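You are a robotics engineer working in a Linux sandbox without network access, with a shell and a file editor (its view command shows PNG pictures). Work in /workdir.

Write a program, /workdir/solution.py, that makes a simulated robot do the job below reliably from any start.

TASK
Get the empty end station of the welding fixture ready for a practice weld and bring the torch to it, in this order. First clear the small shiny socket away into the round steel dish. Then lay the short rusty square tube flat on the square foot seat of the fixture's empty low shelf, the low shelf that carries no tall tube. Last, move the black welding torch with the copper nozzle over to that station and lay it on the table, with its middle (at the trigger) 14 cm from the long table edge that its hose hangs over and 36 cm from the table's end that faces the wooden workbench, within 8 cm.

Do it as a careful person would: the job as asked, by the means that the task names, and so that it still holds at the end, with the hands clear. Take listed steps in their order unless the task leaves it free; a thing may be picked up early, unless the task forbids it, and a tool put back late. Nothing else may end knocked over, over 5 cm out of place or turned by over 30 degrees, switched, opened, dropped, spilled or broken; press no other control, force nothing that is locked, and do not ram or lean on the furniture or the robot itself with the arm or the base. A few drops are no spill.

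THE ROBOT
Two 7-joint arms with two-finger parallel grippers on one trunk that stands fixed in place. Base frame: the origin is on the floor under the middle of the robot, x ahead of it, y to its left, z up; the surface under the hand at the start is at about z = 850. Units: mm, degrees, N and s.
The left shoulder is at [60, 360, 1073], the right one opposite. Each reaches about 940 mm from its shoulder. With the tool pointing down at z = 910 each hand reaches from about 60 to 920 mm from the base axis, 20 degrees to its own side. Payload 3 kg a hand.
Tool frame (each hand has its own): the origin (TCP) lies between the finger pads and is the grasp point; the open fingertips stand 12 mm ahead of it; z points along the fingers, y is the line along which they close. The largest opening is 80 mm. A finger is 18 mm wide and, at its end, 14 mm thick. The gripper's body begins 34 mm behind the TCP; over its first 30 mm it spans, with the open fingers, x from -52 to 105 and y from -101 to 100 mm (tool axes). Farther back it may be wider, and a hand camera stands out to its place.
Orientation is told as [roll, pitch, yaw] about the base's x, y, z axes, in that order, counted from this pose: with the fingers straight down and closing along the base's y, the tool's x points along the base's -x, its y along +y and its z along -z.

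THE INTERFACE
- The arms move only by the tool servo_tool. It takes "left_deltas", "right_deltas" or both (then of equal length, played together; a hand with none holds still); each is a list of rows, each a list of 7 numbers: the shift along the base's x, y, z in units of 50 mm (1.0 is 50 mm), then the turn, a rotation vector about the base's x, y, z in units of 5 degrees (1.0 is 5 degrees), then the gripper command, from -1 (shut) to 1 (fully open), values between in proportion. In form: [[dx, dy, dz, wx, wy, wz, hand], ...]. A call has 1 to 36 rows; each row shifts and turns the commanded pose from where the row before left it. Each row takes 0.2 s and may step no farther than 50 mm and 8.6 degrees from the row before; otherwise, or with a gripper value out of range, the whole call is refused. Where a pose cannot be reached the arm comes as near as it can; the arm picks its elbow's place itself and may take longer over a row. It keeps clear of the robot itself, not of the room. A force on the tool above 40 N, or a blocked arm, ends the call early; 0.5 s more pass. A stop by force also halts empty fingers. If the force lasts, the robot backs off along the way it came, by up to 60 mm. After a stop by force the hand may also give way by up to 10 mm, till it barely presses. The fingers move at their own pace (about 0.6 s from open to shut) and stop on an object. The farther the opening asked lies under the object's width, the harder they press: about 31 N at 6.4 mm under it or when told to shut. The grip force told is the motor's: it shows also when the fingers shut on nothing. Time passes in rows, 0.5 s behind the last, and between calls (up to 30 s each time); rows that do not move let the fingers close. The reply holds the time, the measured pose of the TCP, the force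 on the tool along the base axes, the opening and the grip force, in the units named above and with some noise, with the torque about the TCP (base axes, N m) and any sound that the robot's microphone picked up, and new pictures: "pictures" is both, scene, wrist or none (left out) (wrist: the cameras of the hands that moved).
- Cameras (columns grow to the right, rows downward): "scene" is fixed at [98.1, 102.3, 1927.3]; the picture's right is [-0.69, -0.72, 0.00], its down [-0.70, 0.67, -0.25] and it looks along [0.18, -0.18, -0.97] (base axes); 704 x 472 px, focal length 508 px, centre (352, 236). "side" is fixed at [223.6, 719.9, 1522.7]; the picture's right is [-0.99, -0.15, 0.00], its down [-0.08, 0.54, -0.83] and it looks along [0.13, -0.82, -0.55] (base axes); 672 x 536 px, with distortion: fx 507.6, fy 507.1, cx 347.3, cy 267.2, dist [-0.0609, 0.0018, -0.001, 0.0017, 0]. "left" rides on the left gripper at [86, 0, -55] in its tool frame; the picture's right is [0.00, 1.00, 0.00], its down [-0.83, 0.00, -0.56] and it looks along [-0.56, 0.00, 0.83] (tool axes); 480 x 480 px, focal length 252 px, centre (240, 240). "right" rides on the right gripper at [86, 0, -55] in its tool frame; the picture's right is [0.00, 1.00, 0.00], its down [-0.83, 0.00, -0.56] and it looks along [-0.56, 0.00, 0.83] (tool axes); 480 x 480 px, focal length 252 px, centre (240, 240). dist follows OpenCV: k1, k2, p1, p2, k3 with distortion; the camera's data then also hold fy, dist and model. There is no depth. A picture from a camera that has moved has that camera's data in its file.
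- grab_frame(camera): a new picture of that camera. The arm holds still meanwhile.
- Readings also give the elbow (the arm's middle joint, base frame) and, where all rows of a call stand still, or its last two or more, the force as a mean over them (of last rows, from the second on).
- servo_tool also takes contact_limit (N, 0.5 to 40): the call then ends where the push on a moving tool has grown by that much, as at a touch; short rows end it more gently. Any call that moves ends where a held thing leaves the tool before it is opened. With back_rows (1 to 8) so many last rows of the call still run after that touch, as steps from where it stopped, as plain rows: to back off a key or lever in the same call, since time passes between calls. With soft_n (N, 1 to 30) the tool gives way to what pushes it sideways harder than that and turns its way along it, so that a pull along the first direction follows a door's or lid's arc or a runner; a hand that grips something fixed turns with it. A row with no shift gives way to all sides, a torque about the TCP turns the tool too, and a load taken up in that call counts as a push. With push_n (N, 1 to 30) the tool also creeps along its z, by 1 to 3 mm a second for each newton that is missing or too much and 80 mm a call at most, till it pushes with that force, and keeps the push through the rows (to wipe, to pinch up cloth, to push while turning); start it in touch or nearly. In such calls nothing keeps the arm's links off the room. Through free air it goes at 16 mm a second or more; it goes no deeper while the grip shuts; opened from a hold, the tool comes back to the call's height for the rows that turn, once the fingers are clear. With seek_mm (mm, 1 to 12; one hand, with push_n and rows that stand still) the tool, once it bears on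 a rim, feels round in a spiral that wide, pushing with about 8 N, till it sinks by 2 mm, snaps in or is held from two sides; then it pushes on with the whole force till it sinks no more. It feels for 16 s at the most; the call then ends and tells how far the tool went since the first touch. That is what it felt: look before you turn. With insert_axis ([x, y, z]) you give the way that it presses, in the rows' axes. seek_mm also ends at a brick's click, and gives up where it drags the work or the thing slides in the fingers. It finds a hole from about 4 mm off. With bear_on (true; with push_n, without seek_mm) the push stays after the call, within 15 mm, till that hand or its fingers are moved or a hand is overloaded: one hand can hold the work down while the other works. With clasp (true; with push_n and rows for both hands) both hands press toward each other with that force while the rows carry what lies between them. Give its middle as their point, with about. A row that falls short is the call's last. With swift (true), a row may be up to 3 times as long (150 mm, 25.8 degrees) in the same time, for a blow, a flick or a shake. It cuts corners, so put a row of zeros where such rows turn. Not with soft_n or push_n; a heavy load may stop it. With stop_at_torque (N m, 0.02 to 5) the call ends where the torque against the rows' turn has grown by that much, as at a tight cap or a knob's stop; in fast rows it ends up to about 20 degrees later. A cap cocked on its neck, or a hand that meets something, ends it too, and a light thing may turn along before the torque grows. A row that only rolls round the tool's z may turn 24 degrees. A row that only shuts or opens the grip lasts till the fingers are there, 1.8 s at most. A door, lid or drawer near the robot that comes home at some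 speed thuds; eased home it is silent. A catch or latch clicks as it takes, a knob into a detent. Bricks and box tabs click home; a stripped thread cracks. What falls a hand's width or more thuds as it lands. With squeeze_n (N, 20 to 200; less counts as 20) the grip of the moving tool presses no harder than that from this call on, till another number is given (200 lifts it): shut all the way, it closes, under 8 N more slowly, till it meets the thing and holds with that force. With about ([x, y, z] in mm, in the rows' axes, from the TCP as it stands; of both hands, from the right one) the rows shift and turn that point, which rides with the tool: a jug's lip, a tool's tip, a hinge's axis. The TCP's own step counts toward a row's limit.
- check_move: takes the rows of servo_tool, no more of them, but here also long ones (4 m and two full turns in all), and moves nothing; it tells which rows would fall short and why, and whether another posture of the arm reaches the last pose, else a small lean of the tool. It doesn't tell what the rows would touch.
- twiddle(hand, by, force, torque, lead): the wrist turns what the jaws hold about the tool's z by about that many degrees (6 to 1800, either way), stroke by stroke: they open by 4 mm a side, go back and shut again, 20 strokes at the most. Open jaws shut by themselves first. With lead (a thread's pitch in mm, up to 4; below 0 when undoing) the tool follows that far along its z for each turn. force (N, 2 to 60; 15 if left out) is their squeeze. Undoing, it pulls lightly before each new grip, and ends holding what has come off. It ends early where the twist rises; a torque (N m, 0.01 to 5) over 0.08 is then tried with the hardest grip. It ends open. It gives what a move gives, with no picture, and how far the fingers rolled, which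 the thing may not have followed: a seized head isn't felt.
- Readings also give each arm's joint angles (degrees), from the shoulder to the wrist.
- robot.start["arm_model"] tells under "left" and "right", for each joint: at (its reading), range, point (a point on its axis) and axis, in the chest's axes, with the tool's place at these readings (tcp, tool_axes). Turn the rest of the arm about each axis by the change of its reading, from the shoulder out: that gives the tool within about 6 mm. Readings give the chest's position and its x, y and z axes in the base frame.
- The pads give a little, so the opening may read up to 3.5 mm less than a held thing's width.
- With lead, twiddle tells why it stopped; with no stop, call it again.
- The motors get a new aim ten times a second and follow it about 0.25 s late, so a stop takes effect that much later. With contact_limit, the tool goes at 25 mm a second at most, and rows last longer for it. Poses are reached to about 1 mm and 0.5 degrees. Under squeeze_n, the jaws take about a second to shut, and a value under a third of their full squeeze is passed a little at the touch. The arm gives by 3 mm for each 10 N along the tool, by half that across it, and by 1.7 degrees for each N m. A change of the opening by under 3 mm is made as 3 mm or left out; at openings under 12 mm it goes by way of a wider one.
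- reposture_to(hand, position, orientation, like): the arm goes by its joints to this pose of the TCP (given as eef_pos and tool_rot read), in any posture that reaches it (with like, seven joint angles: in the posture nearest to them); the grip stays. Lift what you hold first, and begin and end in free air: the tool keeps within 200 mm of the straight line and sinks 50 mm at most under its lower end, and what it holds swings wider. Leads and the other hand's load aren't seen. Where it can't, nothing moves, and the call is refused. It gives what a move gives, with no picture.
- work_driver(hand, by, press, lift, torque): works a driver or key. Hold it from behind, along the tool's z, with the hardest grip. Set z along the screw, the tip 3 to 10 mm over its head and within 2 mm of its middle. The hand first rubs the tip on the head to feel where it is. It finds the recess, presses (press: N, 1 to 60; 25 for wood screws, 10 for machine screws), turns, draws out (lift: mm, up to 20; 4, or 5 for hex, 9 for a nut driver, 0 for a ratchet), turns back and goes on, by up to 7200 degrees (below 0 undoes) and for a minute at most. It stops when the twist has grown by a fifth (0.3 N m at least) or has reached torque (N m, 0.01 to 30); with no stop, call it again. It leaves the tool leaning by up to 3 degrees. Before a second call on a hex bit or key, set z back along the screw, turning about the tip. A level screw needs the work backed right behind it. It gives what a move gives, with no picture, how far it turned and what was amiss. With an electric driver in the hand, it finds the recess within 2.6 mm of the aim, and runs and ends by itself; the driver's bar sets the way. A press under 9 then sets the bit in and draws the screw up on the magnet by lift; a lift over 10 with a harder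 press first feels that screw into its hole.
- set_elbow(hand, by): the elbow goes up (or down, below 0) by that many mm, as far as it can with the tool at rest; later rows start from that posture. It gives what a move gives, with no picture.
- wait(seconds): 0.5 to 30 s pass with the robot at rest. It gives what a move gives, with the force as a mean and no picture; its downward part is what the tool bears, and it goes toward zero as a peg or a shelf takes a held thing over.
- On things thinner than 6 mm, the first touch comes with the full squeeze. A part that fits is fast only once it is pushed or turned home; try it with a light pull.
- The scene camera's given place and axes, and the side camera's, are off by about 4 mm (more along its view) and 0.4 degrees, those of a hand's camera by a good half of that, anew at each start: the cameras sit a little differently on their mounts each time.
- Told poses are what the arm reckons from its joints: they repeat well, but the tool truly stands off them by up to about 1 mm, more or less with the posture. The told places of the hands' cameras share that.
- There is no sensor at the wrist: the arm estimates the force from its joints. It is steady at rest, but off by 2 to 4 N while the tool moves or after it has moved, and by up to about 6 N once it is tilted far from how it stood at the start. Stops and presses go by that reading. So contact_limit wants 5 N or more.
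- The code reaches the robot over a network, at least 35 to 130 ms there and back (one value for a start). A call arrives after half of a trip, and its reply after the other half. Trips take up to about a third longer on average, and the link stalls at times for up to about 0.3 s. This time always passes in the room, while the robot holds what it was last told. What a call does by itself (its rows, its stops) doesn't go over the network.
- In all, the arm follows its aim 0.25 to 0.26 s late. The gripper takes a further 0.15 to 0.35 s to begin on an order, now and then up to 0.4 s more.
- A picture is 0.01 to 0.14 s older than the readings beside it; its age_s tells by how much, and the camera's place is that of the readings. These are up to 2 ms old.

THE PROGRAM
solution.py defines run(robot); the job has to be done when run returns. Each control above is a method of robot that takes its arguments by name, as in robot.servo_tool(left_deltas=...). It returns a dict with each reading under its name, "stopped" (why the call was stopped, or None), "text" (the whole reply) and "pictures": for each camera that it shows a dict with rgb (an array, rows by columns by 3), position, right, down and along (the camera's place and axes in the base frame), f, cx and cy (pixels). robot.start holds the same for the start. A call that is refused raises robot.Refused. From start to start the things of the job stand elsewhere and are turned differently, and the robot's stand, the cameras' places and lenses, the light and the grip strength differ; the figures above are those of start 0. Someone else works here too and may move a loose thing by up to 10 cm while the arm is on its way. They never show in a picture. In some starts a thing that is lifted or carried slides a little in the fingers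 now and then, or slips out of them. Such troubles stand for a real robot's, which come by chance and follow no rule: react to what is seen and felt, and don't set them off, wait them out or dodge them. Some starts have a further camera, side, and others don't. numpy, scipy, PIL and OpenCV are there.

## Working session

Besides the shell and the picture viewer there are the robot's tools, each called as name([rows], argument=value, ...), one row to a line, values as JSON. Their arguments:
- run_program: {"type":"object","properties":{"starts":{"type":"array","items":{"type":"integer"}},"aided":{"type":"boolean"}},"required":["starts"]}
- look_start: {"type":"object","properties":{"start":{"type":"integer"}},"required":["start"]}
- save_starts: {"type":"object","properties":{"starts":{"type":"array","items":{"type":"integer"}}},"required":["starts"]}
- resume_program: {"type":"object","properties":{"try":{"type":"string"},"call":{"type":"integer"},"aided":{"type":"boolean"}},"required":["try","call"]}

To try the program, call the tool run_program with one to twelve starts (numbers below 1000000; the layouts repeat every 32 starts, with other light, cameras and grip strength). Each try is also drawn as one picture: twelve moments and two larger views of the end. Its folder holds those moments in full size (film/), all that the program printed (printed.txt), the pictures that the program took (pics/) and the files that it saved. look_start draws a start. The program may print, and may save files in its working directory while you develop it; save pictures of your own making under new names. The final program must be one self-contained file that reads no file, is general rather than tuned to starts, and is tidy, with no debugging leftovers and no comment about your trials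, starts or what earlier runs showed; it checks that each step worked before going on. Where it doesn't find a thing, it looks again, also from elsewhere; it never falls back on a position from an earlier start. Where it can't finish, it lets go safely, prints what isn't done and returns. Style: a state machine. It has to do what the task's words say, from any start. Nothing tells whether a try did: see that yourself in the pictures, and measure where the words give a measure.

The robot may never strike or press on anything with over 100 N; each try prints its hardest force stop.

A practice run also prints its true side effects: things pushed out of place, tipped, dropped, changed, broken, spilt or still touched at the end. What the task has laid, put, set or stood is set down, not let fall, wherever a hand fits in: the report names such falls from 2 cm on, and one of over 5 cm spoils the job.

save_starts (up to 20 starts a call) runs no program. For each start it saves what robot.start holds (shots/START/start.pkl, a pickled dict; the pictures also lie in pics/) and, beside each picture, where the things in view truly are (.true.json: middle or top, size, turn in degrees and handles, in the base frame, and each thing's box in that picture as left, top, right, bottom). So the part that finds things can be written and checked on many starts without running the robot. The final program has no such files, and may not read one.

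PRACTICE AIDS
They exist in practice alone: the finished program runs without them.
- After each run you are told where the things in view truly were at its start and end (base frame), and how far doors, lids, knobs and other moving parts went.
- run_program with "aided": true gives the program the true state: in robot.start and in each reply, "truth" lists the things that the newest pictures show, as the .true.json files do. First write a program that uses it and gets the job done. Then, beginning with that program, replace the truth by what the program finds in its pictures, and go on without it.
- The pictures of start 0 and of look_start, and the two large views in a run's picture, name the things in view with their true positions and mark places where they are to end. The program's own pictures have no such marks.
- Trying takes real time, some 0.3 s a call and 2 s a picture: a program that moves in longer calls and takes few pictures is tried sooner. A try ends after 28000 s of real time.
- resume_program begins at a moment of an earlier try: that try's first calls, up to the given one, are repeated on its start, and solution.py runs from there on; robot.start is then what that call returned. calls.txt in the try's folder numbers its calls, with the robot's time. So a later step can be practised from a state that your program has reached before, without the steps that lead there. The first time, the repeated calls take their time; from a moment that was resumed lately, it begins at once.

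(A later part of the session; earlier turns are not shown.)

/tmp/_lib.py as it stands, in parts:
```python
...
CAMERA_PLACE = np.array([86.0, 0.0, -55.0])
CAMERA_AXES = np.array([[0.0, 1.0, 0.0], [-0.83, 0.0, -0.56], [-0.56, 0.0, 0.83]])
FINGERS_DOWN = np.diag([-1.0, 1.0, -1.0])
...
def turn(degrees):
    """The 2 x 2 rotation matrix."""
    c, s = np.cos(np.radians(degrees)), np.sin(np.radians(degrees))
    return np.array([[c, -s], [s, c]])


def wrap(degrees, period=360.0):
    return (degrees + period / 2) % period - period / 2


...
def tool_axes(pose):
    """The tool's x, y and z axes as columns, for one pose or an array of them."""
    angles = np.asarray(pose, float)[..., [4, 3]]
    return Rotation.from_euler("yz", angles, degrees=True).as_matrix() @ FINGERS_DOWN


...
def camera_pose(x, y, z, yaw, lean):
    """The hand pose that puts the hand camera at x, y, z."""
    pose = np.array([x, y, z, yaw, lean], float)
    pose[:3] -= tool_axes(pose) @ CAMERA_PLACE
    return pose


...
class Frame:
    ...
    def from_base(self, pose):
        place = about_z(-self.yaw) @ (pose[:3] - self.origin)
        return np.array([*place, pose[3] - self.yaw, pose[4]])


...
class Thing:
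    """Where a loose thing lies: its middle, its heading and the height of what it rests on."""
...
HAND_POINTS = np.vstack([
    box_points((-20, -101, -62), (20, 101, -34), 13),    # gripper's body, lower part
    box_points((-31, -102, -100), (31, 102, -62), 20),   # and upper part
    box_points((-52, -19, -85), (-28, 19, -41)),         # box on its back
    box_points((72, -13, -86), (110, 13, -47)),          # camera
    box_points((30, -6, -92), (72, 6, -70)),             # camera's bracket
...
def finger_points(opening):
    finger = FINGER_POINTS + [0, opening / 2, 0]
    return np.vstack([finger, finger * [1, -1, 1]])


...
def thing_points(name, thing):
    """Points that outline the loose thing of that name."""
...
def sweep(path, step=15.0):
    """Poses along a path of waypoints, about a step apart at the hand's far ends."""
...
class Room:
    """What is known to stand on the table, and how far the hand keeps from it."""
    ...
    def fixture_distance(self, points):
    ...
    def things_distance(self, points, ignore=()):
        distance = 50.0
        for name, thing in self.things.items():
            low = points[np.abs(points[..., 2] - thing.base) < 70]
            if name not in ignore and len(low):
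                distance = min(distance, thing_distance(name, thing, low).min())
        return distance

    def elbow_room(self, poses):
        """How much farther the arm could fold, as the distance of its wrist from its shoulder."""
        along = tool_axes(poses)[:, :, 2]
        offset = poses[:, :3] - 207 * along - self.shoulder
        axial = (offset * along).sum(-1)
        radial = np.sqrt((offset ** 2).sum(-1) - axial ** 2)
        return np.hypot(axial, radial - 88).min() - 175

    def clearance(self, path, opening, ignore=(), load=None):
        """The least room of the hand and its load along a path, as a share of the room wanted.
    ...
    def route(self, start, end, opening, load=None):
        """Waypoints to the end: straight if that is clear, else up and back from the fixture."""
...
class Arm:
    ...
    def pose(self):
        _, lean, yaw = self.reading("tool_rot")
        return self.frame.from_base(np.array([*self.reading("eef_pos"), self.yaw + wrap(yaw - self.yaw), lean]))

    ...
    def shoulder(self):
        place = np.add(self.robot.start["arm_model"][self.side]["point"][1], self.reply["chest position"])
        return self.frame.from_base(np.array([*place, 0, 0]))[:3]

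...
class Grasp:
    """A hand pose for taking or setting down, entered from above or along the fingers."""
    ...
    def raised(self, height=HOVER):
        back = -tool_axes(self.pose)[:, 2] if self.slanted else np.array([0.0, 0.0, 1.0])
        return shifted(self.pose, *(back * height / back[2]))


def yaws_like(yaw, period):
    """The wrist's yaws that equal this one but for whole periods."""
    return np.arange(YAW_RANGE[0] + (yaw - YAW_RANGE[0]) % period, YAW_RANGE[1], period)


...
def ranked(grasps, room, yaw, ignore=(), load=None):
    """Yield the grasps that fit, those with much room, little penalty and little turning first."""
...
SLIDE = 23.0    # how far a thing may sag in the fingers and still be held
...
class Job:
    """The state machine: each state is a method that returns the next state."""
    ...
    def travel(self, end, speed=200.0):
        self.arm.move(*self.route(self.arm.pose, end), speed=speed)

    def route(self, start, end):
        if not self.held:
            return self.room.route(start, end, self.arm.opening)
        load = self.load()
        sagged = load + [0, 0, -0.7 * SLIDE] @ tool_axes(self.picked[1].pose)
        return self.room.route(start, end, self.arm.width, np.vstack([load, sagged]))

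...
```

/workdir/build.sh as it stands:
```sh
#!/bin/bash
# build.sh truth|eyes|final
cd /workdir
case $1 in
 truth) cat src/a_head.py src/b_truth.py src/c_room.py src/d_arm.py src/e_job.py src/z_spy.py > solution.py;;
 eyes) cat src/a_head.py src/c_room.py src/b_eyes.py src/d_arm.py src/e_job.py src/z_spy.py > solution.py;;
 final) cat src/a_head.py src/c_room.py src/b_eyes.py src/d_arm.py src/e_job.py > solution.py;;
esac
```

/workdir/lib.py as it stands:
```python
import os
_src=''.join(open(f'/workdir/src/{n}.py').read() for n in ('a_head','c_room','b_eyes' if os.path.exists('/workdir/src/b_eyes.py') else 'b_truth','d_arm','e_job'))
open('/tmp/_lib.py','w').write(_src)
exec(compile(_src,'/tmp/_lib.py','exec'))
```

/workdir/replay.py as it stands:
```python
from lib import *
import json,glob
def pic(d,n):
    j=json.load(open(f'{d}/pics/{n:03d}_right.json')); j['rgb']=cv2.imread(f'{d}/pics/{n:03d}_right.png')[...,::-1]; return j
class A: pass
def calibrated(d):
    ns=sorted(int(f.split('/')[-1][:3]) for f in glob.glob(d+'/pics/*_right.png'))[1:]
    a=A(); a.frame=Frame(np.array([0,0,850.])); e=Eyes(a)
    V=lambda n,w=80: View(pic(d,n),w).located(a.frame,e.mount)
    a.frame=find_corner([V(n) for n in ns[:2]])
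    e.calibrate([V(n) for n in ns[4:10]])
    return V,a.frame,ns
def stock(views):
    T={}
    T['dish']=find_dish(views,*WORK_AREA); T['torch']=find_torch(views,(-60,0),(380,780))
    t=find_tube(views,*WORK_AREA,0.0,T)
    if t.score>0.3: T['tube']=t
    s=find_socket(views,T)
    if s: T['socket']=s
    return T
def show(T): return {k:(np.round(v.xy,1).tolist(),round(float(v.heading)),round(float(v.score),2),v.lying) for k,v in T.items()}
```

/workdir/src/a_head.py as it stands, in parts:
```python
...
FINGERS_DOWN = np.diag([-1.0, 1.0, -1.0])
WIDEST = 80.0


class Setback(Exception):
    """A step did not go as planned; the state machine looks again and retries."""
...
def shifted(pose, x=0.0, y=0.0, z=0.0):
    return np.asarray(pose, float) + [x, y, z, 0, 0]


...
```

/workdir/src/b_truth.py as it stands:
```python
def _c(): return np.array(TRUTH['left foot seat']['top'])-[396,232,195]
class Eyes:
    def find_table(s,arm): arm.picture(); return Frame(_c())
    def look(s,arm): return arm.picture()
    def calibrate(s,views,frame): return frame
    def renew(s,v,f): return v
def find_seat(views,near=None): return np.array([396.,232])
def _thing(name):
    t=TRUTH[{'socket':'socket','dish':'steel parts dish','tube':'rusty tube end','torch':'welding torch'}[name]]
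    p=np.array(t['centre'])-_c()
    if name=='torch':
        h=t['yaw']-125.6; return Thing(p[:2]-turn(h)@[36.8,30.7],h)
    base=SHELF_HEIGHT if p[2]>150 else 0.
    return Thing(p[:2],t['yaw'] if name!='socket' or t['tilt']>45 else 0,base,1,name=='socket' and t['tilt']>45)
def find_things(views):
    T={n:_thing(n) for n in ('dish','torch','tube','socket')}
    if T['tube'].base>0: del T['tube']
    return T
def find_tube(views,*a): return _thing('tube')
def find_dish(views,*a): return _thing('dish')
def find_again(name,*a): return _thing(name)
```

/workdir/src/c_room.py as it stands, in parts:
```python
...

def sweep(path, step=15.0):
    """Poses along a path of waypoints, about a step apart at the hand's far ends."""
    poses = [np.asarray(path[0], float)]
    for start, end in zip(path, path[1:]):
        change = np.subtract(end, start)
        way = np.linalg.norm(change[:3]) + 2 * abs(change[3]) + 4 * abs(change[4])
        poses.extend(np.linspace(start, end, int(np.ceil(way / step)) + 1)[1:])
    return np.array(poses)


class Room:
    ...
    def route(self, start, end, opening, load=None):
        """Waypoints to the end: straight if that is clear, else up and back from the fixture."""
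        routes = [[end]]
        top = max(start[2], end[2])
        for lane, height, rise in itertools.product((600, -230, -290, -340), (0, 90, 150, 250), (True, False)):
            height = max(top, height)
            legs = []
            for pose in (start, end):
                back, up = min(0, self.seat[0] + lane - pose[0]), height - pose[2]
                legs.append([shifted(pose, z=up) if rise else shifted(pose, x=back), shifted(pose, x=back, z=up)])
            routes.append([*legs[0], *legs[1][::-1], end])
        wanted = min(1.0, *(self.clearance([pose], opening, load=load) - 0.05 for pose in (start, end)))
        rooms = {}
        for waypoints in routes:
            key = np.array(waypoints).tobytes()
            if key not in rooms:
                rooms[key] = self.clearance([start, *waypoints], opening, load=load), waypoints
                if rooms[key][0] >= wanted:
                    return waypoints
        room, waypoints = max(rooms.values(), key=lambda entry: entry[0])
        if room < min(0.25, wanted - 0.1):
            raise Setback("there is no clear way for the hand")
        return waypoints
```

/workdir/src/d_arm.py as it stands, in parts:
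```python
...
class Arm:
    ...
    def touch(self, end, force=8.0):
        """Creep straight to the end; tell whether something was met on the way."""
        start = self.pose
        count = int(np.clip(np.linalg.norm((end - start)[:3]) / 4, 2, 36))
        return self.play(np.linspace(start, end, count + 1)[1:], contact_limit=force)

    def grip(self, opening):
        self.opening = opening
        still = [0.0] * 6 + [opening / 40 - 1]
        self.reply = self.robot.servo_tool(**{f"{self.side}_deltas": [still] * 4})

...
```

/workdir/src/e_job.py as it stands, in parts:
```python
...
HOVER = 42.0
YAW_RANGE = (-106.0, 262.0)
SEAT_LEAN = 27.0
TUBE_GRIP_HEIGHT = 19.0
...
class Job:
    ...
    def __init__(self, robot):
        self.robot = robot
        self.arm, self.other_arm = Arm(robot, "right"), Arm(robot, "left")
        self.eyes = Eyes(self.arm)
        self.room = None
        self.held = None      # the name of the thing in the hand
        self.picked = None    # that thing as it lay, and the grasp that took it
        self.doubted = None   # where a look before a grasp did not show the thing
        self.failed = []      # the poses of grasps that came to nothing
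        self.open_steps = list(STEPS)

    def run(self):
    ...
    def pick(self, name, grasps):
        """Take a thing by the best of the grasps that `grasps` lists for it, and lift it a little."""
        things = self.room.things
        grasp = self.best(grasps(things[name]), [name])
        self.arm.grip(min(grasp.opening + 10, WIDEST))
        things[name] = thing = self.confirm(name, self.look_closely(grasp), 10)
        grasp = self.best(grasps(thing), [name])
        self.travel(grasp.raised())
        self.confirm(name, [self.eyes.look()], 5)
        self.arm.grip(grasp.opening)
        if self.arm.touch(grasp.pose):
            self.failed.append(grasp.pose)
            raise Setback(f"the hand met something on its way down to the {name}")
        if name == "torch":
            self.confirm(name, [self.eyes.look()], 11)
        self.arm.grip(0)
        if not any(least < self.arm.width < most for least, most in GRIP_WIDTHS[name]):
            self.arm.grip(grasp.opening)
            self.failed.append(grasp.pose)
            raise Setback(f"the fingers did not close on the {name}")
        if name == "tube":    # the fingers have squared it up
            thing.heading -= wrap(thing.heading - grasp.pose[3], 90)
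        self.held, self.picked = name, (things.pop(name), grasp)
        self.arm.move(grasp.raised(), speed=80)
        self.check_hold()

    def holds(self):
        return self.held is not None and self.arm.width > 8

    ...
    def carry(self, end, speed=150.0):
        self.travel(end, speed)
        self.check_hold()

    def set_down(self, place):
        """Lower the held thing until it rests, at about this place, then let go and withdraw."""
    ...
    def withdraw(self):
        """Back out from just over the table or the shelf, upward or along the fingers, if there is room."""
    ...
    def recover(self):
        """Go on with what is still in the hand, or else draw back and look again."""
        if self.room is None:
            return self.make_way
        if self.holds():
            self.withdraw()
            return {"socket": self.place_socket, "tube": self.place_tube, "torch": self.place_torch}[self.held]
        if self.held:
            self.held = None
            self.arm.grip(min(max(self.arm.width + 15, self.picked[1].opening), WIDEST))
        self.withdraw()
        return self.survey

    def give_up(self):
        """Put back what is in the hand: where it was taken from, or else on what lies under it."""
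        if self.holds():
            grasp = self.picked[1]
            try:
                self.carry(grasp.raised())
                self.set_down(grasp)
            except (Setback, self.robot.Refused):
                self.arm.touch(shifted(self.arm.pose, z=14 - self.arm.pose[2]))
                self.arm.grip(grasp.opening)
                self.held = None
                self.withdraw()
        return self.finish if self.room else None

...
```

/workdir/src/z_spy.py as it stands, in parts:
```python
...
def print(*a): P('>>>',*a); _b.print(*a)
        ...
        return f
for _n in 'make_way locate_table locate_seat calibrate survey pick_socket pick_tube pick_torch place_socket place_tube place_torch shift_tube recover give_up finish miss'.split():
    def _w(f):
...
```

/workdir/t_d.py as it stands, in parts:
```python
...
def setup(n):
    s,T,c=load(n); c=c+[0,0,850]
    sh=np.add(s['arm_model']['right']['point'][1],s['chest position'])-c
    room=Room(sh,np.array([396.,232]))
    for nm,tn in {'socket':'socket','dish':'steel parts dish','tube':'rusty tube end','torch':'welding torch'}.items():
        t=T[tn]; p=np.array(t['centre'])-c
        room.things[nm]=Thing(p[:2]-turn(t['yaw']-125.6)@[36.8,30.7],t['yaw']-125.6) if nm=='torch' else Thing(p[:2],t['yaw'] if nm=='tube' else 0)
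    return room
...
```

```bash
cd /workdir && cat > t_j.py <<'EOF'
from replay import *
d='runs/021_start31818'
V,fr,ns=calibrated(d)
T=stock([V(n) for n in ns[-9:-3]])
room=Room(fr.from_base(np.array([60,-360,1073,0,0.]))[:3],np.array([396,232.])); print(room.shoulder)
so=T.pop('socket'); room.things=T
g=Grasp(np.array([205,130,15,-25,7.]),46)
load=(thing_points('socket',so)-g.pose[:3])@tool_axes(g.pose)
sag=np.vstack([load,load+[0,0,-0.7*SLIDE]@tool_axes(g.pose)])
xy=T['dish'].xy; outward=(xy-room.shoulder[:2])/np.linalg.norm(xy-room.shoulder[:2])
P=[Grasp(np.array([*(xy+outward*o),14+15,yaw,lean]),42,abs(lean-7)/40+o/200) for yaw in yaws_like(0,30) for lean in {0,10,-10,20,30,7} for o in (0,22)]
for start in (g.raised(),g.raised(52)):
  print('start',start,room.clearance([start],17,load=sag))
  for p in itertools.islice(ranked(P,room,-25,(),load),25):
    try: w=room.route(start,p.raised(),17,sag); w=[x.round().tolist() for x in w]
    except Setback as e: w='NO'
    print(p.pose.round(),round(room.clearance([p.raised(),p.pose],42,(),load),2),round(room.clearance([p.raised()],17,(),sag),2),round(room.elbow_room(p.pose[None])),w)
  break
EOF
python t_j.py
```

```text
[-190.86887418  -10.11956733  222.54573054]
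start [205. 130.  57. -25.   7.] 1.2609333792570954
[ 92. 122.  29. -30.   7.] 1.19 1.32 66 NO
[ 92. 122.  29.   0.   7.] 1.35 1.47 74 NO
[ 92. 122.  29.  30.   7.] 1.39 1.52 76 NO
[ 92. 122.  29.  60.   7.] 1.31 1.43 72 NO
[ 92. 122.  29. -30.  10.] 1.32 1.45 73 NO
[ 92. 122.  29.   0.  10.] 1.54 1.67 85 NO
[ 92. 122.  29.  30.  10.] 1.6 1.73 88 NO
[ 92. 122.  29.  60.  10.] 1.48 1.61 82 NO
[112. 132.  29.  30.   7.] 1.2 1.91 98 NO
[ 92. 122.  29.  90.   7.] 1.12 1.24 62 NO
[ 92. 122.  29.  90.  10.] 1.22 1.35 67 NO
[ 92. 122.  29. -60.   7.] 0.97 1.08 53 NO
[112. 132.  29.  30.  10.] 1.14 2.0 110 NO
[ 92. 122.  29. -60.  10.] 1.0 1.11 55 NO
[112. 132.  29.  30.   0.] 1.31 1.41 72 NO
[ 92. 122.  29. 120.   7.] 0.88 0.99 49 NO
[112. 132.  29. 210.   0.] 1.31 1.41 72 NO
[ 92. 122.  29. -30.   0.] 0.91 1.02 50 NO
[ 92. 122.  29. -90. -10.] 1.22 1.35 67 NO
[ 92. 122.  29.   0.   0.] 0.91 1.02 50 NO
[ 92. 122.  29. 120.  10.] 0.89 0.99 49 NO
[ 92. 122.  29. -60.   0.] 0.91 1.02 50 NO
[ 92. 122.  29.  30.   0.] 0.91 1.02 50 NO
[ 92. 122.  29. -30.  20.] 1.02 1.9 98 NO
[ 92. 122.  29. -90.   0.] 0.91 1.02 50 NO
```

```bash
cd /workdir && cat >> t_j.py <<'EOF'
print('----')
start=g.raised(); end=P[0].raised(); end=np.array([92,122,71,0,10.])
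for h in (71,90,150):
    for a,b in zip([start,np.r_[start[:2],h,start[3:]],np.r_[end[:2],h,end[3:]]],[np.r_[start[:2],h,start[3:]],np.r_[end[:2],h,end[3:]],end]):
        poses=sweep([a,b]); tt=tool_axes(poses).transpose(0,2,1); hand=HAND_POINTS@tt+poses[:,None,:3]; tips=np.vstack([finger_points(17),sag])@tt+poses[:,None,:3]
        print(h,round(room.clearance([a,b],17,load=sag),2),'fix',room.fixture_distance(hand).round(),round(room.fixture_distance(tips)),'things',round(room.things_distance(hand)),round(room.things_distance(tips)),'elbow',round(room.elbow_room(poses)))
EOF
python t_j.py | sed -n '/----/,$p'
```

```text
----
71 0.7 fix 18.0 50 things 50 20 elbow 179
71 -0.15 fix 18.0 50 things 50 -2 elbow 92Traceback (most recent call last):
  File "/workdir/t_j.py", line 24, in <module>
    print(h,round(room.clearance([a,b],17,load=sag),2),'fix',room.fixture_distance(hand).round(),round(room.fixture_distance(tips)),'things',round(room.things_distance(hand)),round(room.things_distance(tips)),'elbow',round(room.elbow_room(poses)))
                                                             ^^^^^^^^^^^^^^^^^^^^^^^^^^^^^^^^^
AttributeError: 'float' object has no attribute 'round'
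```

```bash
cd /workdir && sed -i 's/room.fixture_distance(hand).round()/round(room.fixture_distance(hand))/' t_j.py; python t_j.py | sed -n '/----/,$p'
```

```text
----
71 0.7 fix 18 50 things 50 20 elbow 179
71 -0.15 fix 18 50 things 50 -2 elbow 92
71 1.67 fix 50 50 things 50 49 elbow 92
90 -0.06 fix -1 50 things 50 20 elbow 179
90 -0.06 fix -1 50 things 50 17 elbow 97
90 1.67 fix 50 50 things 50 49 elbow 92
150 -0.08 fix -2 50 things 50 20 elbow 179
150 0.52 fix 13 50 things 50 50 elbow 121
150 1.67 fix 50 50 things 50 49 elbow 92
```

```bash
cd /workdir && ./build.sh eyes; cat t_f.py | head -50
```

```text
from t_d import *
def case(a):
    n,ang,r,skew=a
    room=setup(n); d=room.things['dish'].xy
    th=Thing(d+turn(ang)@[r,0],ang+90+skew,lying=True); room.things['socket']=th
    P=thing_points('socket',th)
    if th.xy.min()<12 or room.things_distance(P,['socket','dish'])<2: return ' '
    home=camera_pose(140,110,290,0,11)
    for g in itertools.islice(ranked(socket_grasps(th),room,0,['socket']),25):
        try: room.route(home,g.raised(),80)
        except Setback: continue
        return str(min(9,int(10*room.clearance([g.raised(),g.pose],g.opening,['socket']))))
    return '-'
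if __name__=='__main__':
    with Pool(4) as P:
        for n in (13,0,18):
            print(n,setup(n).things['dish'].xy,' | '.join(''.join(P.map(case,[(n,a,r,k) for a in range(-30,211,20)])) for r,k in ((73,0),(73,-17),(76,0),(78,40),(80,90),(84,0))),flush=True)
```

run_program(starts=[26566], aided=true)

```text
start 26566: the program ran to its end; ended at 321 s after 193 calls; force stops 0; side effects: none; picture: runs/022_start26566/film.png
truly, at the start (base frame, mm): socket middle [326.0, -206.0, 864.0], turned -87.0 degrees; steel parts dish middle [414.0, -328.0, 871.0], turned 102.0 degrees; rusty tube end middle [507.0, -57.0, 863.0], turned -109.0 degrees; left foot seat top [696.0, -168.0, 1045.0], turned 90.0 degrees; welding torch middle [413.0, 104.0, 868.0], turned 90.0 degrees; welding table rear corner top [435.0, -190.0, 850.0], turned 90.0 degrees; middle clamp bar middle [736.0, 112.0, 1182.0], turned to 0.0 degrees (shut -1.0, open 82.0); welding fixture middle [713.0, 102.0, 1156.0], turned 90.0 degrees; mitred upright middle [696.0, 369.0, 1299.0], turned -90.0 degrees; middle clamp lever middle [872.0, 112.0, 1168.0], turned to -0.0 degrees (shut 0.0, open 58.0); gas nozzle middle [571.0, 14.0, 872.0], turned 90.0 degrees
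truly, at the end (base frame, mm): socket middle [411.0, -329.0, 878.0], turned -60.0 degrees; steel parts dish middle [414.0, -328.0, 871.0], turned 102.0 degrees; rusty tube end middle [697.0, -167.0, 1058.0], turned 0.0 degrees; left foot seat top [696.0, -168.0, 1045.0], turned 90.0 degrees; welding torch middle [438.0, -44.0, 868.0], turned 73.0 degrees; welding table rear corner top [435.0, -190.0, 850.0], turned 90.0 degrees; torch trigger middle [411.0, -19.0, 868.0], slid to -0.0 (shut 0.0, open 5.0); gas nozzle middle [564.0, -175.0, 868.0], turned 73.0 degrees; knurled table bolt middle [675.0, -75.0, 862.0], turned 90.0 degrees; welding fixture middle [713.0, 102.0, 1156.0], turned 90.0 degrees; middle clamp bar middle [736.0, 112.0, 1182.0], turned to -0.0 degrees (shut -1.0, open 82.0); knurled table bolt middle [775.0, -125.0, 862.0], turned 90.0 degrees; mitred upright middle [696.0, 369.0, 1299.0], turned -90.0 degrees
truly, parts that move: middle clamp bar turns from -1 (shut) to 82 (open) degrees: 0 at the start, 0 to 0 on the way, -0 at the end; middle clamp lever turns from 0 (shut) to 58 (open) degrees: -0 at the start, -0 to -0 on the way, -0 at the end; torch trigger slides from 0 (shut) to 5 (open) mm: -0 at the start, -0 to -0 on the way, -0 at the end
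pick_tube: the tube does not show where it was seen
Done.
```

```bash
cd /workdir && awk '{printf "%s:%s%s ", $1,$2,substr($4,1,1)}' runs/021_start26566/calls.txt; echo; cat > poses.py <<'EOF'
from replay import *
import sys
d=sys.argv[1]; V,fr,ns=calibrated(d); print(fr)
for n in ns[10:]:
    j=json.load(open(f'{d}/pics/{n:03d}_right.json')); ax=np.array([j['right'],j['down'],j['along']]); R=(np.linalg.inv(CAMERA_AXES)@ax).T
    p=np.array(j['position'])-R@CAMERA_PLACE; e=Rotation.from_matrix(R@FINGERS_DOWN.T).as_euler('xyz',degrees=True)
    print(n,np.r_[p-fr.origin,e[2],e[1]].round().astype(int).tolist(),end='; ')
EOF
python poses.py runs/021_start26566; ls runs/021_start26566
```

```text
1:2.5s 2:7.5s 3:10.2s 4:11.6s 5:11.7g 6:13.5s 7:13.6g 8:15.8s 9:15.9g 10:18.3s 11:18.4g 12:20.8s 13:20.9g 14:23.3s 15:23.4g 16:28.0s 17:28.1g 18:32.9s 19:33.0g 20:35.0s 21:35.1g 22:36.7s 23:36.8g 24:40.3s 25:41.7s 26:42.6s 27:47.2s 28:51.8s 29:51.9g 30:54.1s 31:54.2g 32:55.9s 33:55.9g 34:58.2s 35:58.2g 36:60.5s 37:60.6g 38:62.2s 39:62.2g 40:66.9c 41:68.7s 42:71.6s 43:71.6g 44:73.1s 45:73.2g 46:73.4c 47:74.8s 48:74.9g 49:75.0c 50:76.0s 51:78.8s 52:80.6s 53:81.5s 54:83.1s 55:83.3g 56:85.5s 57:85.6g 58:87.2s 59:87.3g 60:89.5s 61:89.6g 62:91.8s 63:91.9g 64:93.5s 65:93.6g 66:98.3c 67:100.1s 68:103.3s 69:103.4g 70:104.8s 71:104.9g 72:105.3c 73:106.7s 74:106.8g 75:108.6s 76:111.2s 77:113.0s 78:114.8s 79:114.9c 80:116.1s 81:117.9s 82:118.0g 83:119.6s 84:121.9s 85:123.5s 86:125.1s 87:127.9s 88:129.7s 89:130.6s 90:132.7s 91:132.8g 92:135.1s 93:135.1g 94:136.7s 95:136.8g 96:139.1s 97:139.1g 98:141.3s 99:141.4g 100:143.1s 101:143.1g 102:147.8c 103:149.8s 104:151.1s 105:155.7s 106:157.7s 107:159.1s 108:159.2g 109:160.6s 110:160.7g 111:161.0c 112:162.4s 113:162.5g 114:164.2s 115:167.0s 116:169.0s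 117:170.8s 118:172.4s 119:174.6s 120:180.0s 121:183.8s 122:185.0s 123:187.2s 124:188.9s 125:190.6s 126:194.2s 127:196.0s 128:196.8s 129:201.4s 130:206.0s 131:206.1g 132:208.3s 133:208.4g 134:210.0s 135:210.1g 136:212.4s 137:212.5g 138:214.7s 139:214.8g 140:216.4s 141:216.5g 142:220.7s 143:221.9s 144:227.1s 145:232.3s 146:233.9s 147:234.0g 148:235.6s 149:235.7g 150:236.5c 151:238.1s 152:242.5s 153:242.6g 154:244.0s 155:244.1g 156:244.2c 157:245.6s 158:245.7g 159:247.3s 160:249.9s 161:250.0g 162:251.8s 163:253.6s 164:255.1c 165:258.5s 166:259.9s 167:262.0s 168:263.8s 169:265.4s 170:267.8s 171:269.6s 172:270.4s 173:276.9s 174:276.9g 175:279.2s 176:279.2g 177:280.9s 178:280.9g 179:283.2s 180:283.2g 181:285.5s 182:285.6g 183:287.2s 184:287.2g 185:292.5s 186:293.7s 187:298.9s 188:304.1s 189:305.7s 190:305.8g 191:307.5s 192:307.5g 193:313.8s 194:319.0s 
Frame(origin=array([ 299.91829417, -400.01669968,  849.43261487]), yaw=np.float64(-0.05004093821008218))
36 [215, 271, 220, 0, 11]; 39 [215, 430, 219, 0, 11]; 41 [125, 429, 220, 0, 11]; 43 [124, 270, 220, 0, 11]; 46 [124, 110, 219, 0, 11]; 48 [216, 110, 220, 0, 11]; 53 [17, 160, 106, -15, 7]; 56 [36, 227, 107, -15, 7]; 59 [27, 193, 60, -15, 7]; 67 [215, 270, 220, 0, 11]; 70 [215, 430, 220, 0, 11]; 72 [126, 430, 219, 0, 10]; 74 [124, 270, 220, 0, 11]; 77 [125, 110, 219, 0, 11]; 79 [214, 110, 220, 0, 11]; 84 [55, 145, 62, -45, 0]; 87 [80, 170, 106, -45, 0]; 90 [56, 145, 61, -45, 0]; 100 [115, 71, 87, -30, 0]; 111 [215, 270, 220, 0, 11]; 113 [215, 430, 220, 0, 11]; 115 [125, 430, 219, 0, 11]; 117 [125, 270, 220, 0, 11]; 120 [125, 109, 220, 0, 11]; 122 [214, 110, 220, 0, 11]; 131 [242, 351, 81, 72, 27]; 133 [183, 383, 106, 72, 27]; 136 [211, 351, 61, 72, 27]; 158 [215, 270, 220, 0, 11]; 160 [215, 430, 219, 0, 11]; 162 [125, 430, 220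, 0, 11]; 165 [124, 271, 220, 0, 11]; 167 [125, 110, 219, 0, 11]; 169 [215, 110, 220, 0, 11]; 176 [263, 283, 274, -180, 38]; 178 [262, 202, 274, 180, 38]; 183 [46, 561, 104, 144, 0]; 185 [6, 503, 104, 144, 0]; 188 [25, 532, 59, 144, 0]; 191 [26, 532, 18, 144, -1]; 206 [214, 270, 220, 0, 11]; 208 [214, 430, 219, 0, 11]; 210 [125, 430, 220, 0, 11]; 212 [125, 270, 220, 0, 11]; 214 [125, 109, 220, 0, 11]; 216 [214, 111, 220, 0, 11]; 223 [262, 283, 273, -180, 38]; 225 [262, 203, 274, -180, 38]; calls.txt
film
film.png
pics
printed.txt
solution.py
```

View /workdir/runs/021_start26566/film.png

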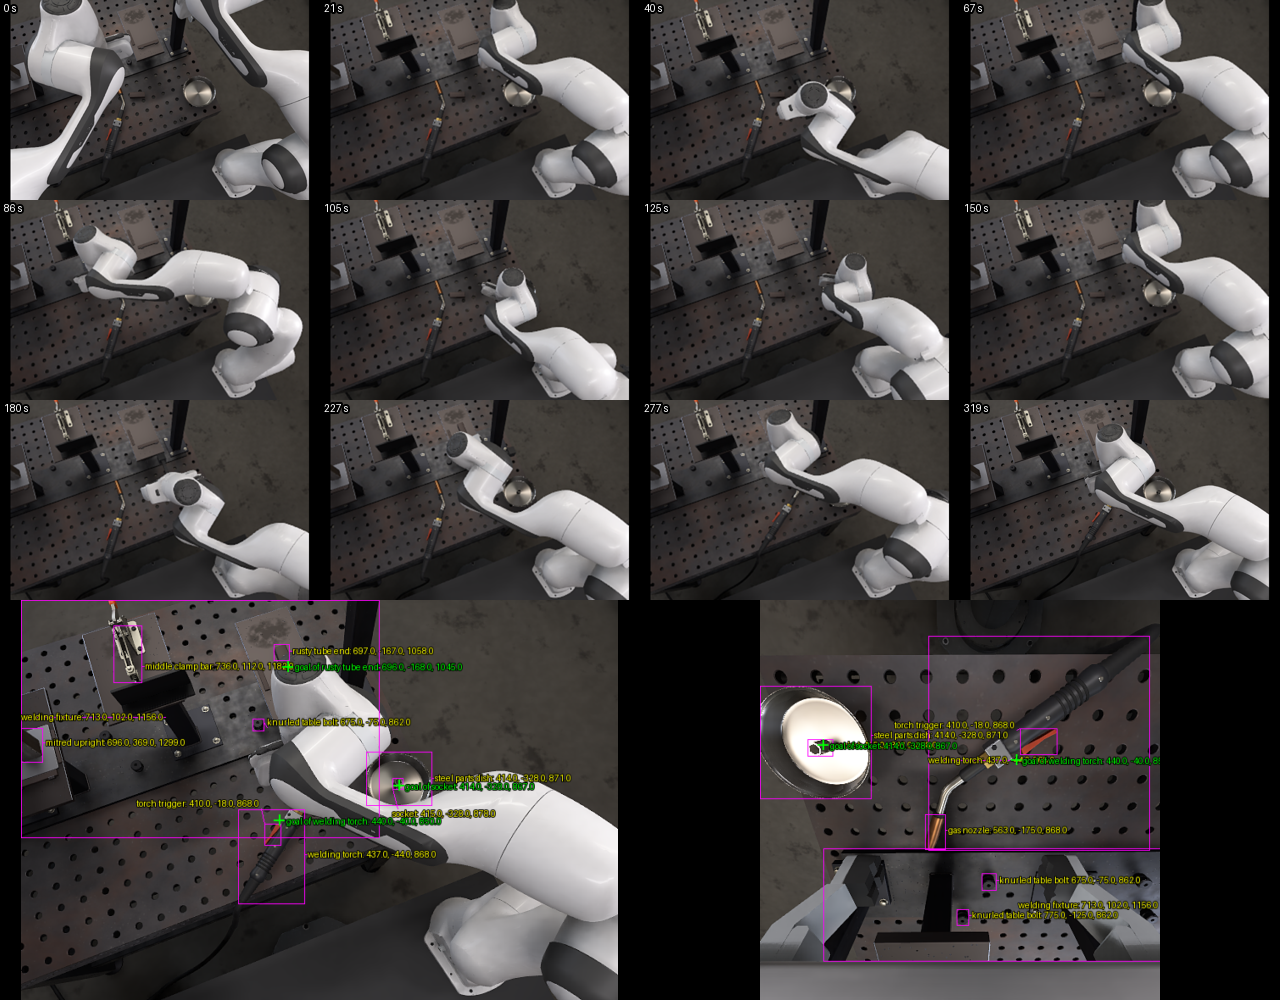

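```bash
cd /workdir && cat > solution.py <<'EOF'
def run(robot):
    print(robot.start.get("stopped"), robot.start["right_ft_force"], robot.start["right_eef_pos"], robot.start["right_gripper_width"])
EOF
```

```text
(no output)
```

resume_program(try="021_start26566", call=123)

```text
start 26566: the program ran to its end; ended at 187 s after 0 calls; force stops 0; side effects: scrap end is still touched; picture: runs/023_start26566/film.png
truly, at the start (base frame, mm): socket middle [326.0, -206.0, 864.0], turned -87.0 degrees; steel parts dish middle [414.0, -328.0, 871.0], turned 102.0 degrees; rusty tube end middle [507.0, -57.0, 863.0], turned -109.0 degrees; left foot seat top [696.0, -168.0, 1045.0], turned 90.0 degrees; welding torch middle [413.0, 104.0, 868.0], turned 90.0 degrees; welding table rear corner top [435.0, -190.0, 850.0], turned 90.0 degrees; middle clamp bar middle [736.0, 112.0, 1182.0], turned to 0.0 degrees (shut -1.0, open 82.0); welding fixture middle [713.0, 102.0, 1156.0], turned 90.0 degrees; mitred upright middle [696.0, 369.0, 1299.0], turned -90.0 degrees; middle clamp lever middle [872.0, 112.0, 1168.0], turned to -0.0 degrees (shut 0.0, open 58.0); gas nozzle middle [571.0, 14.0, 872.0], turned 90.0 degrees
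truly, at the end (base frame, mm): socket middle [415.0, -328.0, 878.0], turned -71.0 degrees; steel parts dish middle [414.0, -328.0, 871.0], turned 102.0 degrees; rusty tube end middle [697.0, -167.0, 1058.0], turned 0.0 degrees; left foot seat top [696.0, -168.0, 1045.0], turned 90.0 degrees; welding torch middle [413.0, 104.0, 868.0], turned 90.0 degrees; welding table rear corner top [435.0, -190.0, 850.0], turned 90.0 degrees; knurled table bolt middle [775.0, -125.0, 862.0], turned 90.0 degrees; knurled table bolt middle [675.0, -75.0, 862.0], turned 90.0 degrees; welding fixture middle [713.0, 102.0, 1156.0], turned 90.0 degrees; gas nozzle middle [571.0, 14.0, 872.0], turned 90.0 degrees; middle clamp bar middle [736.0, 112.0, 1182.0], turned to -0.0 degrees (shut -1.0, open 82.0); middle clamp lever middle [872.0, 112.0, 1168.0], turned to -0.0 degrees (shut 0.0, open 58.0); mitred upright middle [696.0, 369.0, 1299.0], turned -90.0 degrees; knurled table bolt middle [675.0, 225.0, 862.0], turned 90.0 degrees
truly, parts that move: middle clamp bar turns from -1 (shut) to 82 (open) degrees: 0 at the start, 0 to 0 on the way, -0 at the end; middle clamp lever turns from 0 (shut) to 58 (open) degrees: -0 at the start, -0 to -0 on the way, -0 at the end; torch trigger slides from 0 (shut) to 5 (open) mm: -0 at the start, -0 to -0 on the way, -0 at the end
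stopped in row 8 (right hand): the force on the tool changed by as much as was asked; the commanded pose now lies on the row's line, as far along as the tool got [-3.0, -1.0, 2.8] [710.2, -167.0, 1063.5] 25.2
```

resume_program(try="021_start26566", call=167)

```text
start 26566: the program ran to its end; ended at 262 s after 0 calls; force stops 1, the hardest at 40 N; side effects: torch is still touched; picture: runs/024_start26566/film.png
truly, at the start (base frame, mm): socket middle [326.0, -206.0, 864.0], turned -87.0 degrees; steel parts dish middle [414.0, -328.0, 871.0], turned 102.0 degrees; rusty tube end middle [507.0, -57.0, 863.0], turned -109.0 degrees; left foot seat top [696.0, -168.0, 1045.0], turned 90.0 degrees; welding torch middle [413.0, 104.0, 868.0], turned 90.0 degrees; welding table rear corner top [435.0, -190.0, 850.0], turned 90.0 degrees; middle clamp bar middle [736.0, 112.0, 1182.0], turned to 0.0 degrees (shut -1.0, open 82.0); welding fixture middle [713.0, 102.0, 1156.0], turned 90.0 degrees; mitred upright middle [696.0, 369.0, 1299.0], turned -90.0 degrees; middle clamp lever middle [872.0, 112.0, 1168.0], turned to -0.0 degrees (shut 0.0, open 58.0); gas nozzle middle [571.0, 14.0, 872.0], turned 90.0 degrees
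truly, at the end (base frame, mm): socket middle [415.0, -328.0, 878.0], turned -71.0 degrees; steel parts dish middle [414.0, -328.0, 871.0], turned 102.0 degrees; rusty tube end middle [697.0, -167.0, 1058.0], turned 0.0 degrees; left foot seat top [696.0, -168.0, 1045.0], turned 90.0 degrees; welding torch middle [437.0, -44.0, 868.0], turned 73.0 degrees; welding table rear corner top [435.0, -190.0, 850.0], turned 90.0 degrees; torch trigger middle [410.0, -18.0, 868.0], slid to -0.0 (shut 0.0, open 5.0); gas nozzle middle [563.0, -175.0, 868.0], turned 73.0 degrees; knurled table bolt middle [675.0, -75.0, 862.0], turned 90.0 degrees; welding fixture middle [713.0, 102.0, 1156.0], turned 90.0 degrees; knurled table bolt middle [675.0, 225.0, 862.0], turned 90.0 degrees; knurled table bolt middle [775.0, -125.0, 862.0], turned 90.0 degrees; mitred upright middle [696.0, 369.0, 1299.0], turned -90.0 degrees
truly, parts that move: middle clamp bar turns from -1 (shut) to 82 (open) degrees: 0 at the start, 0 to 0 on the way, -0 at the end; middle clamp lever turns from 0 (shut) to 58 (open) degrees: -0 at the start, -0 to -0 on the way, -0 at the end; torch trigger slides from 0 (shut) to 5 (open) mm: -0 at the start, -0 to -0 on the way, -0 at the end
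stopped in row 8 (right hand): the force on the tool passed its limit at 40 N (the readings are from after the stop); the commanded pose is now the measured one [-0.6, -0.1, -8.0] [360.8, 6.7, 868.9] 32.2
```

resume_program(try="021_start26566", call=84)

```text
start 26566: the program ran to its end; ended at 122 s after 0 calls; force stops 0; side effects: socket is still touched; picture: runs/025_start26566/film.png
truly, at the start (base frame, mm): socket middle [326.0, -206.0, 864.0], turned -87.0 degrees; steel parts dish middle [414.0, -328.0, 871.0], turned 102.0 degrees; rusty tube end middle [507.0, -57.0, 863.0], turned -109.0 degrees; left foot seat top [696.0, -168.0, 1045.0], turned 90.0 degrees; welding torch middle [413.0, 104.0, 868.0], turned 90.0 degrees; welding table rear corner top [435.0, -190.0, 850.0], turned 90.0 degrees; middle clamp bar middle [736.0, 112.0, 1182.0], turned to 0.0 degrees (shut -1.0, open 82.0); welding fixture middle [713.0, 102.0, 1156.0], turned 90.0 degrees; mitred upright middle [696.0, 369.0, 1299.0], turned -90.0 degrees; middle clamp lever middle [872.0, 112.0, 1168.0], turned to -0.0 degrees (shut 0.0, open 58.0); gas nozzle middle [571.0, 14.0, 872.0], turned 90.0 degrees
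truly, at the end (base frame, mm): socket middle [415.0, -328.0, 878.0], turned -71.0 degrees; steel parts dish middle [414.0, -328.0, 871.0], turned 102.0 degrees; rusty tube end middle [507.0, -57.0, 863.0], turned -109.0 degrees; left foot seat top [696.0, -168.0, 1045.0], turned 90.0 degrees; welding torch middle [413.0, 104.0, 868.0], turned 90.0 degrees; welding table rear corner top [435.0, -190.0, 850.0], turned 90.0 degrees; knurled table bolt middle [675.0, -75.0, 862.0], turned 90.0 degrees; gas nozzle middle [571.0, 14.0, 872.0], turned 90.0 degrees; knurled table bolt middle [775.0, -125.0, 862.0], turned 90.0 degrees; mitred upright middle [696.0, 369.0, 1299.0], turned -90.0 degrees
truly, parts that move: middle clamp bar turns from -1 (shut) to 82 (open) degrees: 0 at the start, 0 to 0 on the way, 0 at the end; middle clamp lever turns from 0 (shut) to 58 (open) degrees: -0 at the start, -0 to -0 on the way, -0 at the end; torch trigger slides from 0 (shut) to 5 (open) mm: -0 at the start, -0 to -0 on the way, -0 at the end
stopped in row 8 (right hand): the force on the tool changed by as much as was asked; the commanded pose now lies on the row's line, as far along as the tool got [0.0, 0.7, 2.8] [415.4, -328.5, 882.7] 18.6
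```

```bash
cd /workdir && python - <<'EOF'
s=open('src/c_room.py').read()
s=s.replace('''def sweep(path, step=15.0):
    """Poses along a path of waypoints, about a step apart at the hand's far ends."""
    poses = [np.asarray(path[0], float)]
    for start, end in zip(path, path[1:]):
        change = np.subtract(end, start)
        way = np.linalg.norm(change[:3]) + 2 * abs(change[3]) + 4 * abs(change[4])
        poses.extend(np.linspace(start, end, int(np.ceil(way / step)) + 1)[1:])
    return np.array(poses)
''','''def way_between(start, end):
    """About how far the hand's far ends go between two poses."""
    change = np.subtract(end, start)
    return np.linalg.norm(change[:3]) + 2 * abs(change[3]) + 4 * abs(change[4])


def sweep(path, step=15.0):
    """Poses along a path of waypoints, about a step apart."""
    poses = [np.asarray(path[0], float)]
    for start, end in zip(path, path[1:]):
        poses.extend(np.linspace(start, end, int(np.ceil(way_between(start, end) / step)) + 1)[1:])
    return np.array(poses)


def explore(start, end, clear, step=60.0):
    """Waypoints to the end, from two trees of random clear steps that grow toward each other."""
    def nearest(tree, pose):
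        return min(tree, key=lambda path: way_between(path[-1], pose))

    chance = np.random.default_rng(0)
    low, high = np.minimum(start, end) - [90, 90, 0, 30, 0], np.maximum(start, end) + [30, 90, 130, 30, 0]
    low[3], high[3] = np.clip([low[3], high[3]], *YAW_RANGE)
    outward, homeward = [[start]], [[end]]
    for tree, other in [(outward, homeward), (homeward, outward)] * 100:
        aim = chance.uniform(low, high)
        path = nearest(tree, aim)
        pose = path[-1] + (aim - path[-1]) * min(1, step / way_between(path[-1], aim))
        if clear([path[-1], pose]):
            tree.append([*path, pose])
            rest = nearest(other, pose)
            if clear([pose, rest[-1]]):
                whole = [*tree[-1], *rest[::-1]]
                return (whole if tree is outward else whole[::-1])[1:]
    raise Setback("there is no clear way for the hand")
''')
s=s.replace('''"""Waypoints to the end: straight if that is clear, else up and back from the fixture."""''','''"""Waypoints to the end: straight if that is clear, else up and back from the fixture, else by search."""''')
s=s.replace('''        if room < min(0.25, wanted - 0.1):
            raise Setback("there is no clear way for the hand")
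        return waypoints
''','''        if room >= min(0.25, wanted - 0.1):
            return waypoints
        return explore(start, end, lambda path: self.clearance(path, opening, load=load) >= min(0.35, wanted))
''')
open('src/c_room.py','w').write(s)
s=open('src/a_head.py').read()
s=s.replace("WIDEST = 80.0\n","WIDEST = 80.0\nYAW_RANGE = (-106.0, 262.0)\n")
open('src/a_head.py','w').write(s)
s=open('src/e_job.py').read()
s=s.replace("YAW_RANGE = (-106.0, 262.0)\n","")
s=s.replace('''        self.failed = []      # the poses of grasps that came to nothing
''','''        self.failed = []      # the poses of grasps that came to nothing
        self.hitches = 0      # setbacks since the held thing was taken
''')
s=s.replace('''        self.held, self.picked = name, (things.pop(name), grasp)
''','''        self.held, self.picked, self.hitches = name, (things.pop(name), grasp), 0
''')
s=s.replace('''        if self.holds():
            self.withdraw()
            return {"socket"''','''        if self.holds():
            self.withdraw()
            self.hitches += 1
            if self.hitches % 3 == 0:
                return self.put_back
            return {"socket"''')
s=s.replace('''    def give_up(self):
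        """Put back what is in the hand: where it was taken from, or else on what lies under it."""
        if self.holds():
            grasp = self.picked[1]
            try:
                self.carry(grasp.raised())
                self.set_down(grasp)
            except (Setback, self.robot.Refused):
                self.arm.touch(shifted(self.arm.pose, z=14 - self.arm.pose[2]))
                self.arm.grip(grasp.opening)
''','''    def put_back(self):
        """Set the held thing down where it was taken from; the next grasp is to be another."""
        grasp = self.picked[1]
        self.failed.append(grasp.pose)
        self.carry(grasp.raised())
        self.set_down(grasp)
        return self.survey

    def give_up(self):
        """Put back what is in the hand, or else set it on what lies under it."""
        if self.holds():
            try:
                self.put_back()
            except (Setback, self.robot.Refused):
                self.arm.touch(shifted(self.arm.pose, z=14 - self.arm.pose[2]))
                self.arm.grip(self.picked[1].opening)
''')
open('src/e_job.py','w').write(s)
s=open('src/d_arm.py').read()
s=s.replace("np.linalg.norm((end - start)[:3]) / 4, 2, 36","np.linalg.norm((end - start)[:3]) / 2, 2, 36")
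open('src/d_arm.py','w').write(s)
EOF
cat t_d.py | head -30; python t_j.py 2>&1 | head -8 | cut -c1-330; nproc
```

```text
import sys,time
from lib import *
from dev import load
from multiprocessing import Pool
def setup(n):
    s,T,c=load(n); c=c+[0,0,850]
    sh=np.add(s['arm_model']['right']['point'][1],s['chest position'])-c
    room=Room(sh,np.array([396.,232]))
    for nm,tn in {'socket':'socket','dish':'steel parts dish','tube':'rusty tube end','torch':'welding torch'}.items():
        t=T[tn]; p=np.array(t['centre'])-c
        room.things[nm]=Thing(p[:2]-turn(t['yaw']-125.6)@[36.8,30.7],t['yaw']-125.6) if nm=='torch' else Thing(p[:2],t['yaw'] if nm=='tube' else 0)
    return room
class FakeArm:
    pose=np.array([60,460,60,130,0.]); width=33; opening=0
    def reaches(s,p): return True
def torch_case(dxy):
    room=setup(2); room.things={'dish':Thing(np.array(dxy,float)),'torch':room.things['torch']}
    torch=room.things['torch']
    g=next(ranked(torch_grasps(torch),room,0,['torch']),None)
    if g is None: return 'G'
    j=Job.__new__(Job); j.room=room; j.arm=FakeArm(); j.arm.pose=g.raised(); j.held='torch'; j.picked=(room.things.pop('torch'),g); j.failed=[]
    got=[]
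    j.carry=lambda *a,**k:None; j.set_down=got.append
    try: j.place_torch()
    except Setback: return ' --'
    p=got[0].pose; h=torch.heading+p[3]-g.pose[3]; t=Thing(p[:2]-turn(h)@TORCH_GRIP,h)
    return '%3d'%np.linalg.norm(t.point(TORCH_MIDDLE)-TORCH_GOAL)
if __name__=='__main__':
    D=np.array([setup(n).things['dish'].xy for n in range(32)]); print('dish starts',D.min(0),D.max(0)); print(D[np.argsort(-D[:,1])][:8])
    xs=range(60,250,20); 
[-190.86887418  -10.11956733  222.54573054]
start [205. 130.  57. -25.   7.] 1.2609333792570954
[ 92. 122.  29. -30.   7.] 1.19 1.32 66 [[176.0, 114.0, 93.0, -30.0, 7.0], [137.0, 131.0, 104.0, -28.0, 7.0], [92.0, 122.0, 71.0, -30.0, 7.0]]
[ 92. 122.  29.   0.   7.] 1.35 1.47 74 [[118.0, 166.0, 141.0, -1.0, 7.0], [135.0, 131.0, 103.0, -3.0, 7.0], [92.0, 122.0, 71.0, 0.0, 7.0]]
[ 92. 122.  29.  30.   7.] 1.39 1.52 76 [[113.0, 168.0, 141.0, 23.0, 7.0], [129.0, 129.0, 98.0, 23.0, 7.0], [92.0, 122.0, 71.0, 30.0, 7.0]]
[ 92. 122.  29.  60.   7.] 1.31 1.43 72 [[192.0, 123.0, 63.0, -3.0, 7.0], [128.0, 98.0, 163.0, 2.0, 7.0], [97.0, 126.0, 132.0, 6.0, 7.0], [126.0, 131.0, 114.0, 19.0, 7.0], [104.0, 145.0, 105.0, 35.0, 7.0], [125.0, 129.0, 95.0, 50.0, 7.0], [92.0, 122.0, 71.0, 60.0, 7.0]]
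[ 92. 122.  29. -30.  10.] 1.32 1.45 73 [[177.0, 115.0, 92.0, -30.0, 7.0], [136.0, 131.0, 104.0, -28.0, 10.0], [92.0, 122.0, 71.0, -30.0, 10.0]]
[ 92. 122.  29.   0.  10.] 1.54 1.67 85 [[118.0, 165.0, 140.0, -1.0, 10.0], [135.0, 131.0, 103.0, -3.0, 10.0], [92.0, 122.0, 71.0, 0.0, 10.0]]
2
```

```bash
cd /workdir && cat > t_k.py <<'EOF'
from t_d import *
import lib,collections
class SimArm:
    def __init__(s,pose): s.pose=pose; s.opening=80; s.width=80; s.w=17
    def reaches(s,p): return True
    def move(s,*w,speed=0): s.pose=np.array(w[-1],float)
    def touch(s,end,force=8):
        if force==6: s.pose=end+[0,0,8,0,0]; return 'met'
        s.pose=end
    def grip(s,o): s.opening=o; s.width=o if o else s.w
USED=[0]; _ex=lib.explore
def ex(*a,**k): r=_ex(*a,**k); USED[0]+=1; return r
lib.explore=ex
def ok(room,name):
    th=room.things[name]
    if name=='dish':
        P=np.array([[*(th.xy+turn(a)@[r,0]),z] for a in range(0,360,10) for r,z in((75,40),(62,12),(30,12))]); 
        if th.xy.min()<60: return False
    else:
        P=thing_points(name,th)
        if th.xy.min()<12: return False
        if np.linalg.norm(th.xy-room.things['dish'].xy)<70: return False
    return room.things_distance(P,[name])>1 and room.fixture_distance(P)>1
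def disturb(room,name,rng,reach,spin):
    old=room.things[name]
    for _ in range(100):
        room.things[name]=replace(old,xy=old.xy+turn(rng.uniform(0,360))@[rng.uniform(0,reach),0],heading=old.heading+rng.uniform(-spin,spin))
        if ok(room,name): return
    room.things[name]=old
def case(seed):
    rng=np.random.default_rng(seed); n=seed%32; room=setup(n); name=['socket','socket','tube'][seed%3]
    if name=='tube': room.things['socket']=Thing(room.things['dish'].xy,base=14.)
    if name=='socket' and rng.random()<0.3: disturb(room,'dish',rng,100,0)
    if name=='socket': room.things['socket'].lying=rng.random()<0.7
    disturb(room,name,rng,130,180); th=room.things[name]
    j=Job.__new__(Job); j.room=room; j.arm=SimArm(camera_pose(140,110,290,0,11)); j.held=None; j.failed=[]; j.doubted=None
    j.confirm=lambda name,v,w: room.things[name]; j.eyes=type('E',(),{'look':lambda s:None})(); j.refind_dish=lambda:0
    j.arm.w=17 if name=='socket' else 25; USED[0]=0; t=time.process_time(); st='pick'
    try:
        nxt=getattr(j,'pick_'+name)(); st='place'; nxt=nxt()
        if nxt==j.shift_tube: st='shift'; nxt()
        last=st; st='leave'; j.travel(camera_pose(140,270,290,wrap(j.arm.pose[3]-90)+90,10)); res='ok' if last=='place' else 'shifted'
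    except Setback as e: res=st+' FAIL'
    return seed,name,th.lying,res,USED[0]>0,th.xy.round().tolist(),round(th.heading),room.things['dish'].xy.round().tolist(),round(time.process_time()-t,1)
if __name__=='__main__':
    with Pool(2) as P: R=P.map(case,range(int(sys.argv[1]),int(sys.argv[2])),chunksize=4)
    for k,v in sorted(collections.Counter(r[1:5] for r in R).items()): print(k,v)
    for r in R:
        if 'FAIL' in r[3]: print(r)
    print('cpu',np.percentile([r[-1] for r in R],[50,90,99,100]))
EOF
OMP_NUM_THREADS=1 OPENBLAS_NUM_THREADS=1 timeout 570 python t_k.py 0 600
```

```text
('socket', False, 'ok', False) 130
('socket', False, 'ok', True) 1
('socket', True, 'ok', False) 256
('socket', True, 'ok', True) 13
('tube', False, 'ok', False) 186
('tube', False, 'shifted', False) 14
cpu [ 0.3    2.2    7.101 10.   ]
```

```bash
cd /workdir && sed -i 's/give_up finish miss/put_back give_up finish miss/' src/z_spy.py && ./build.sh eyes && (OMP_NUM_THREADS=1 OPENBLAS_NUM_THREADS=1 nohup python t_k.py 600 2400 > /tmp/tk.out 2>&1 &) ; sleep 5; echo started
```

```text
started
```

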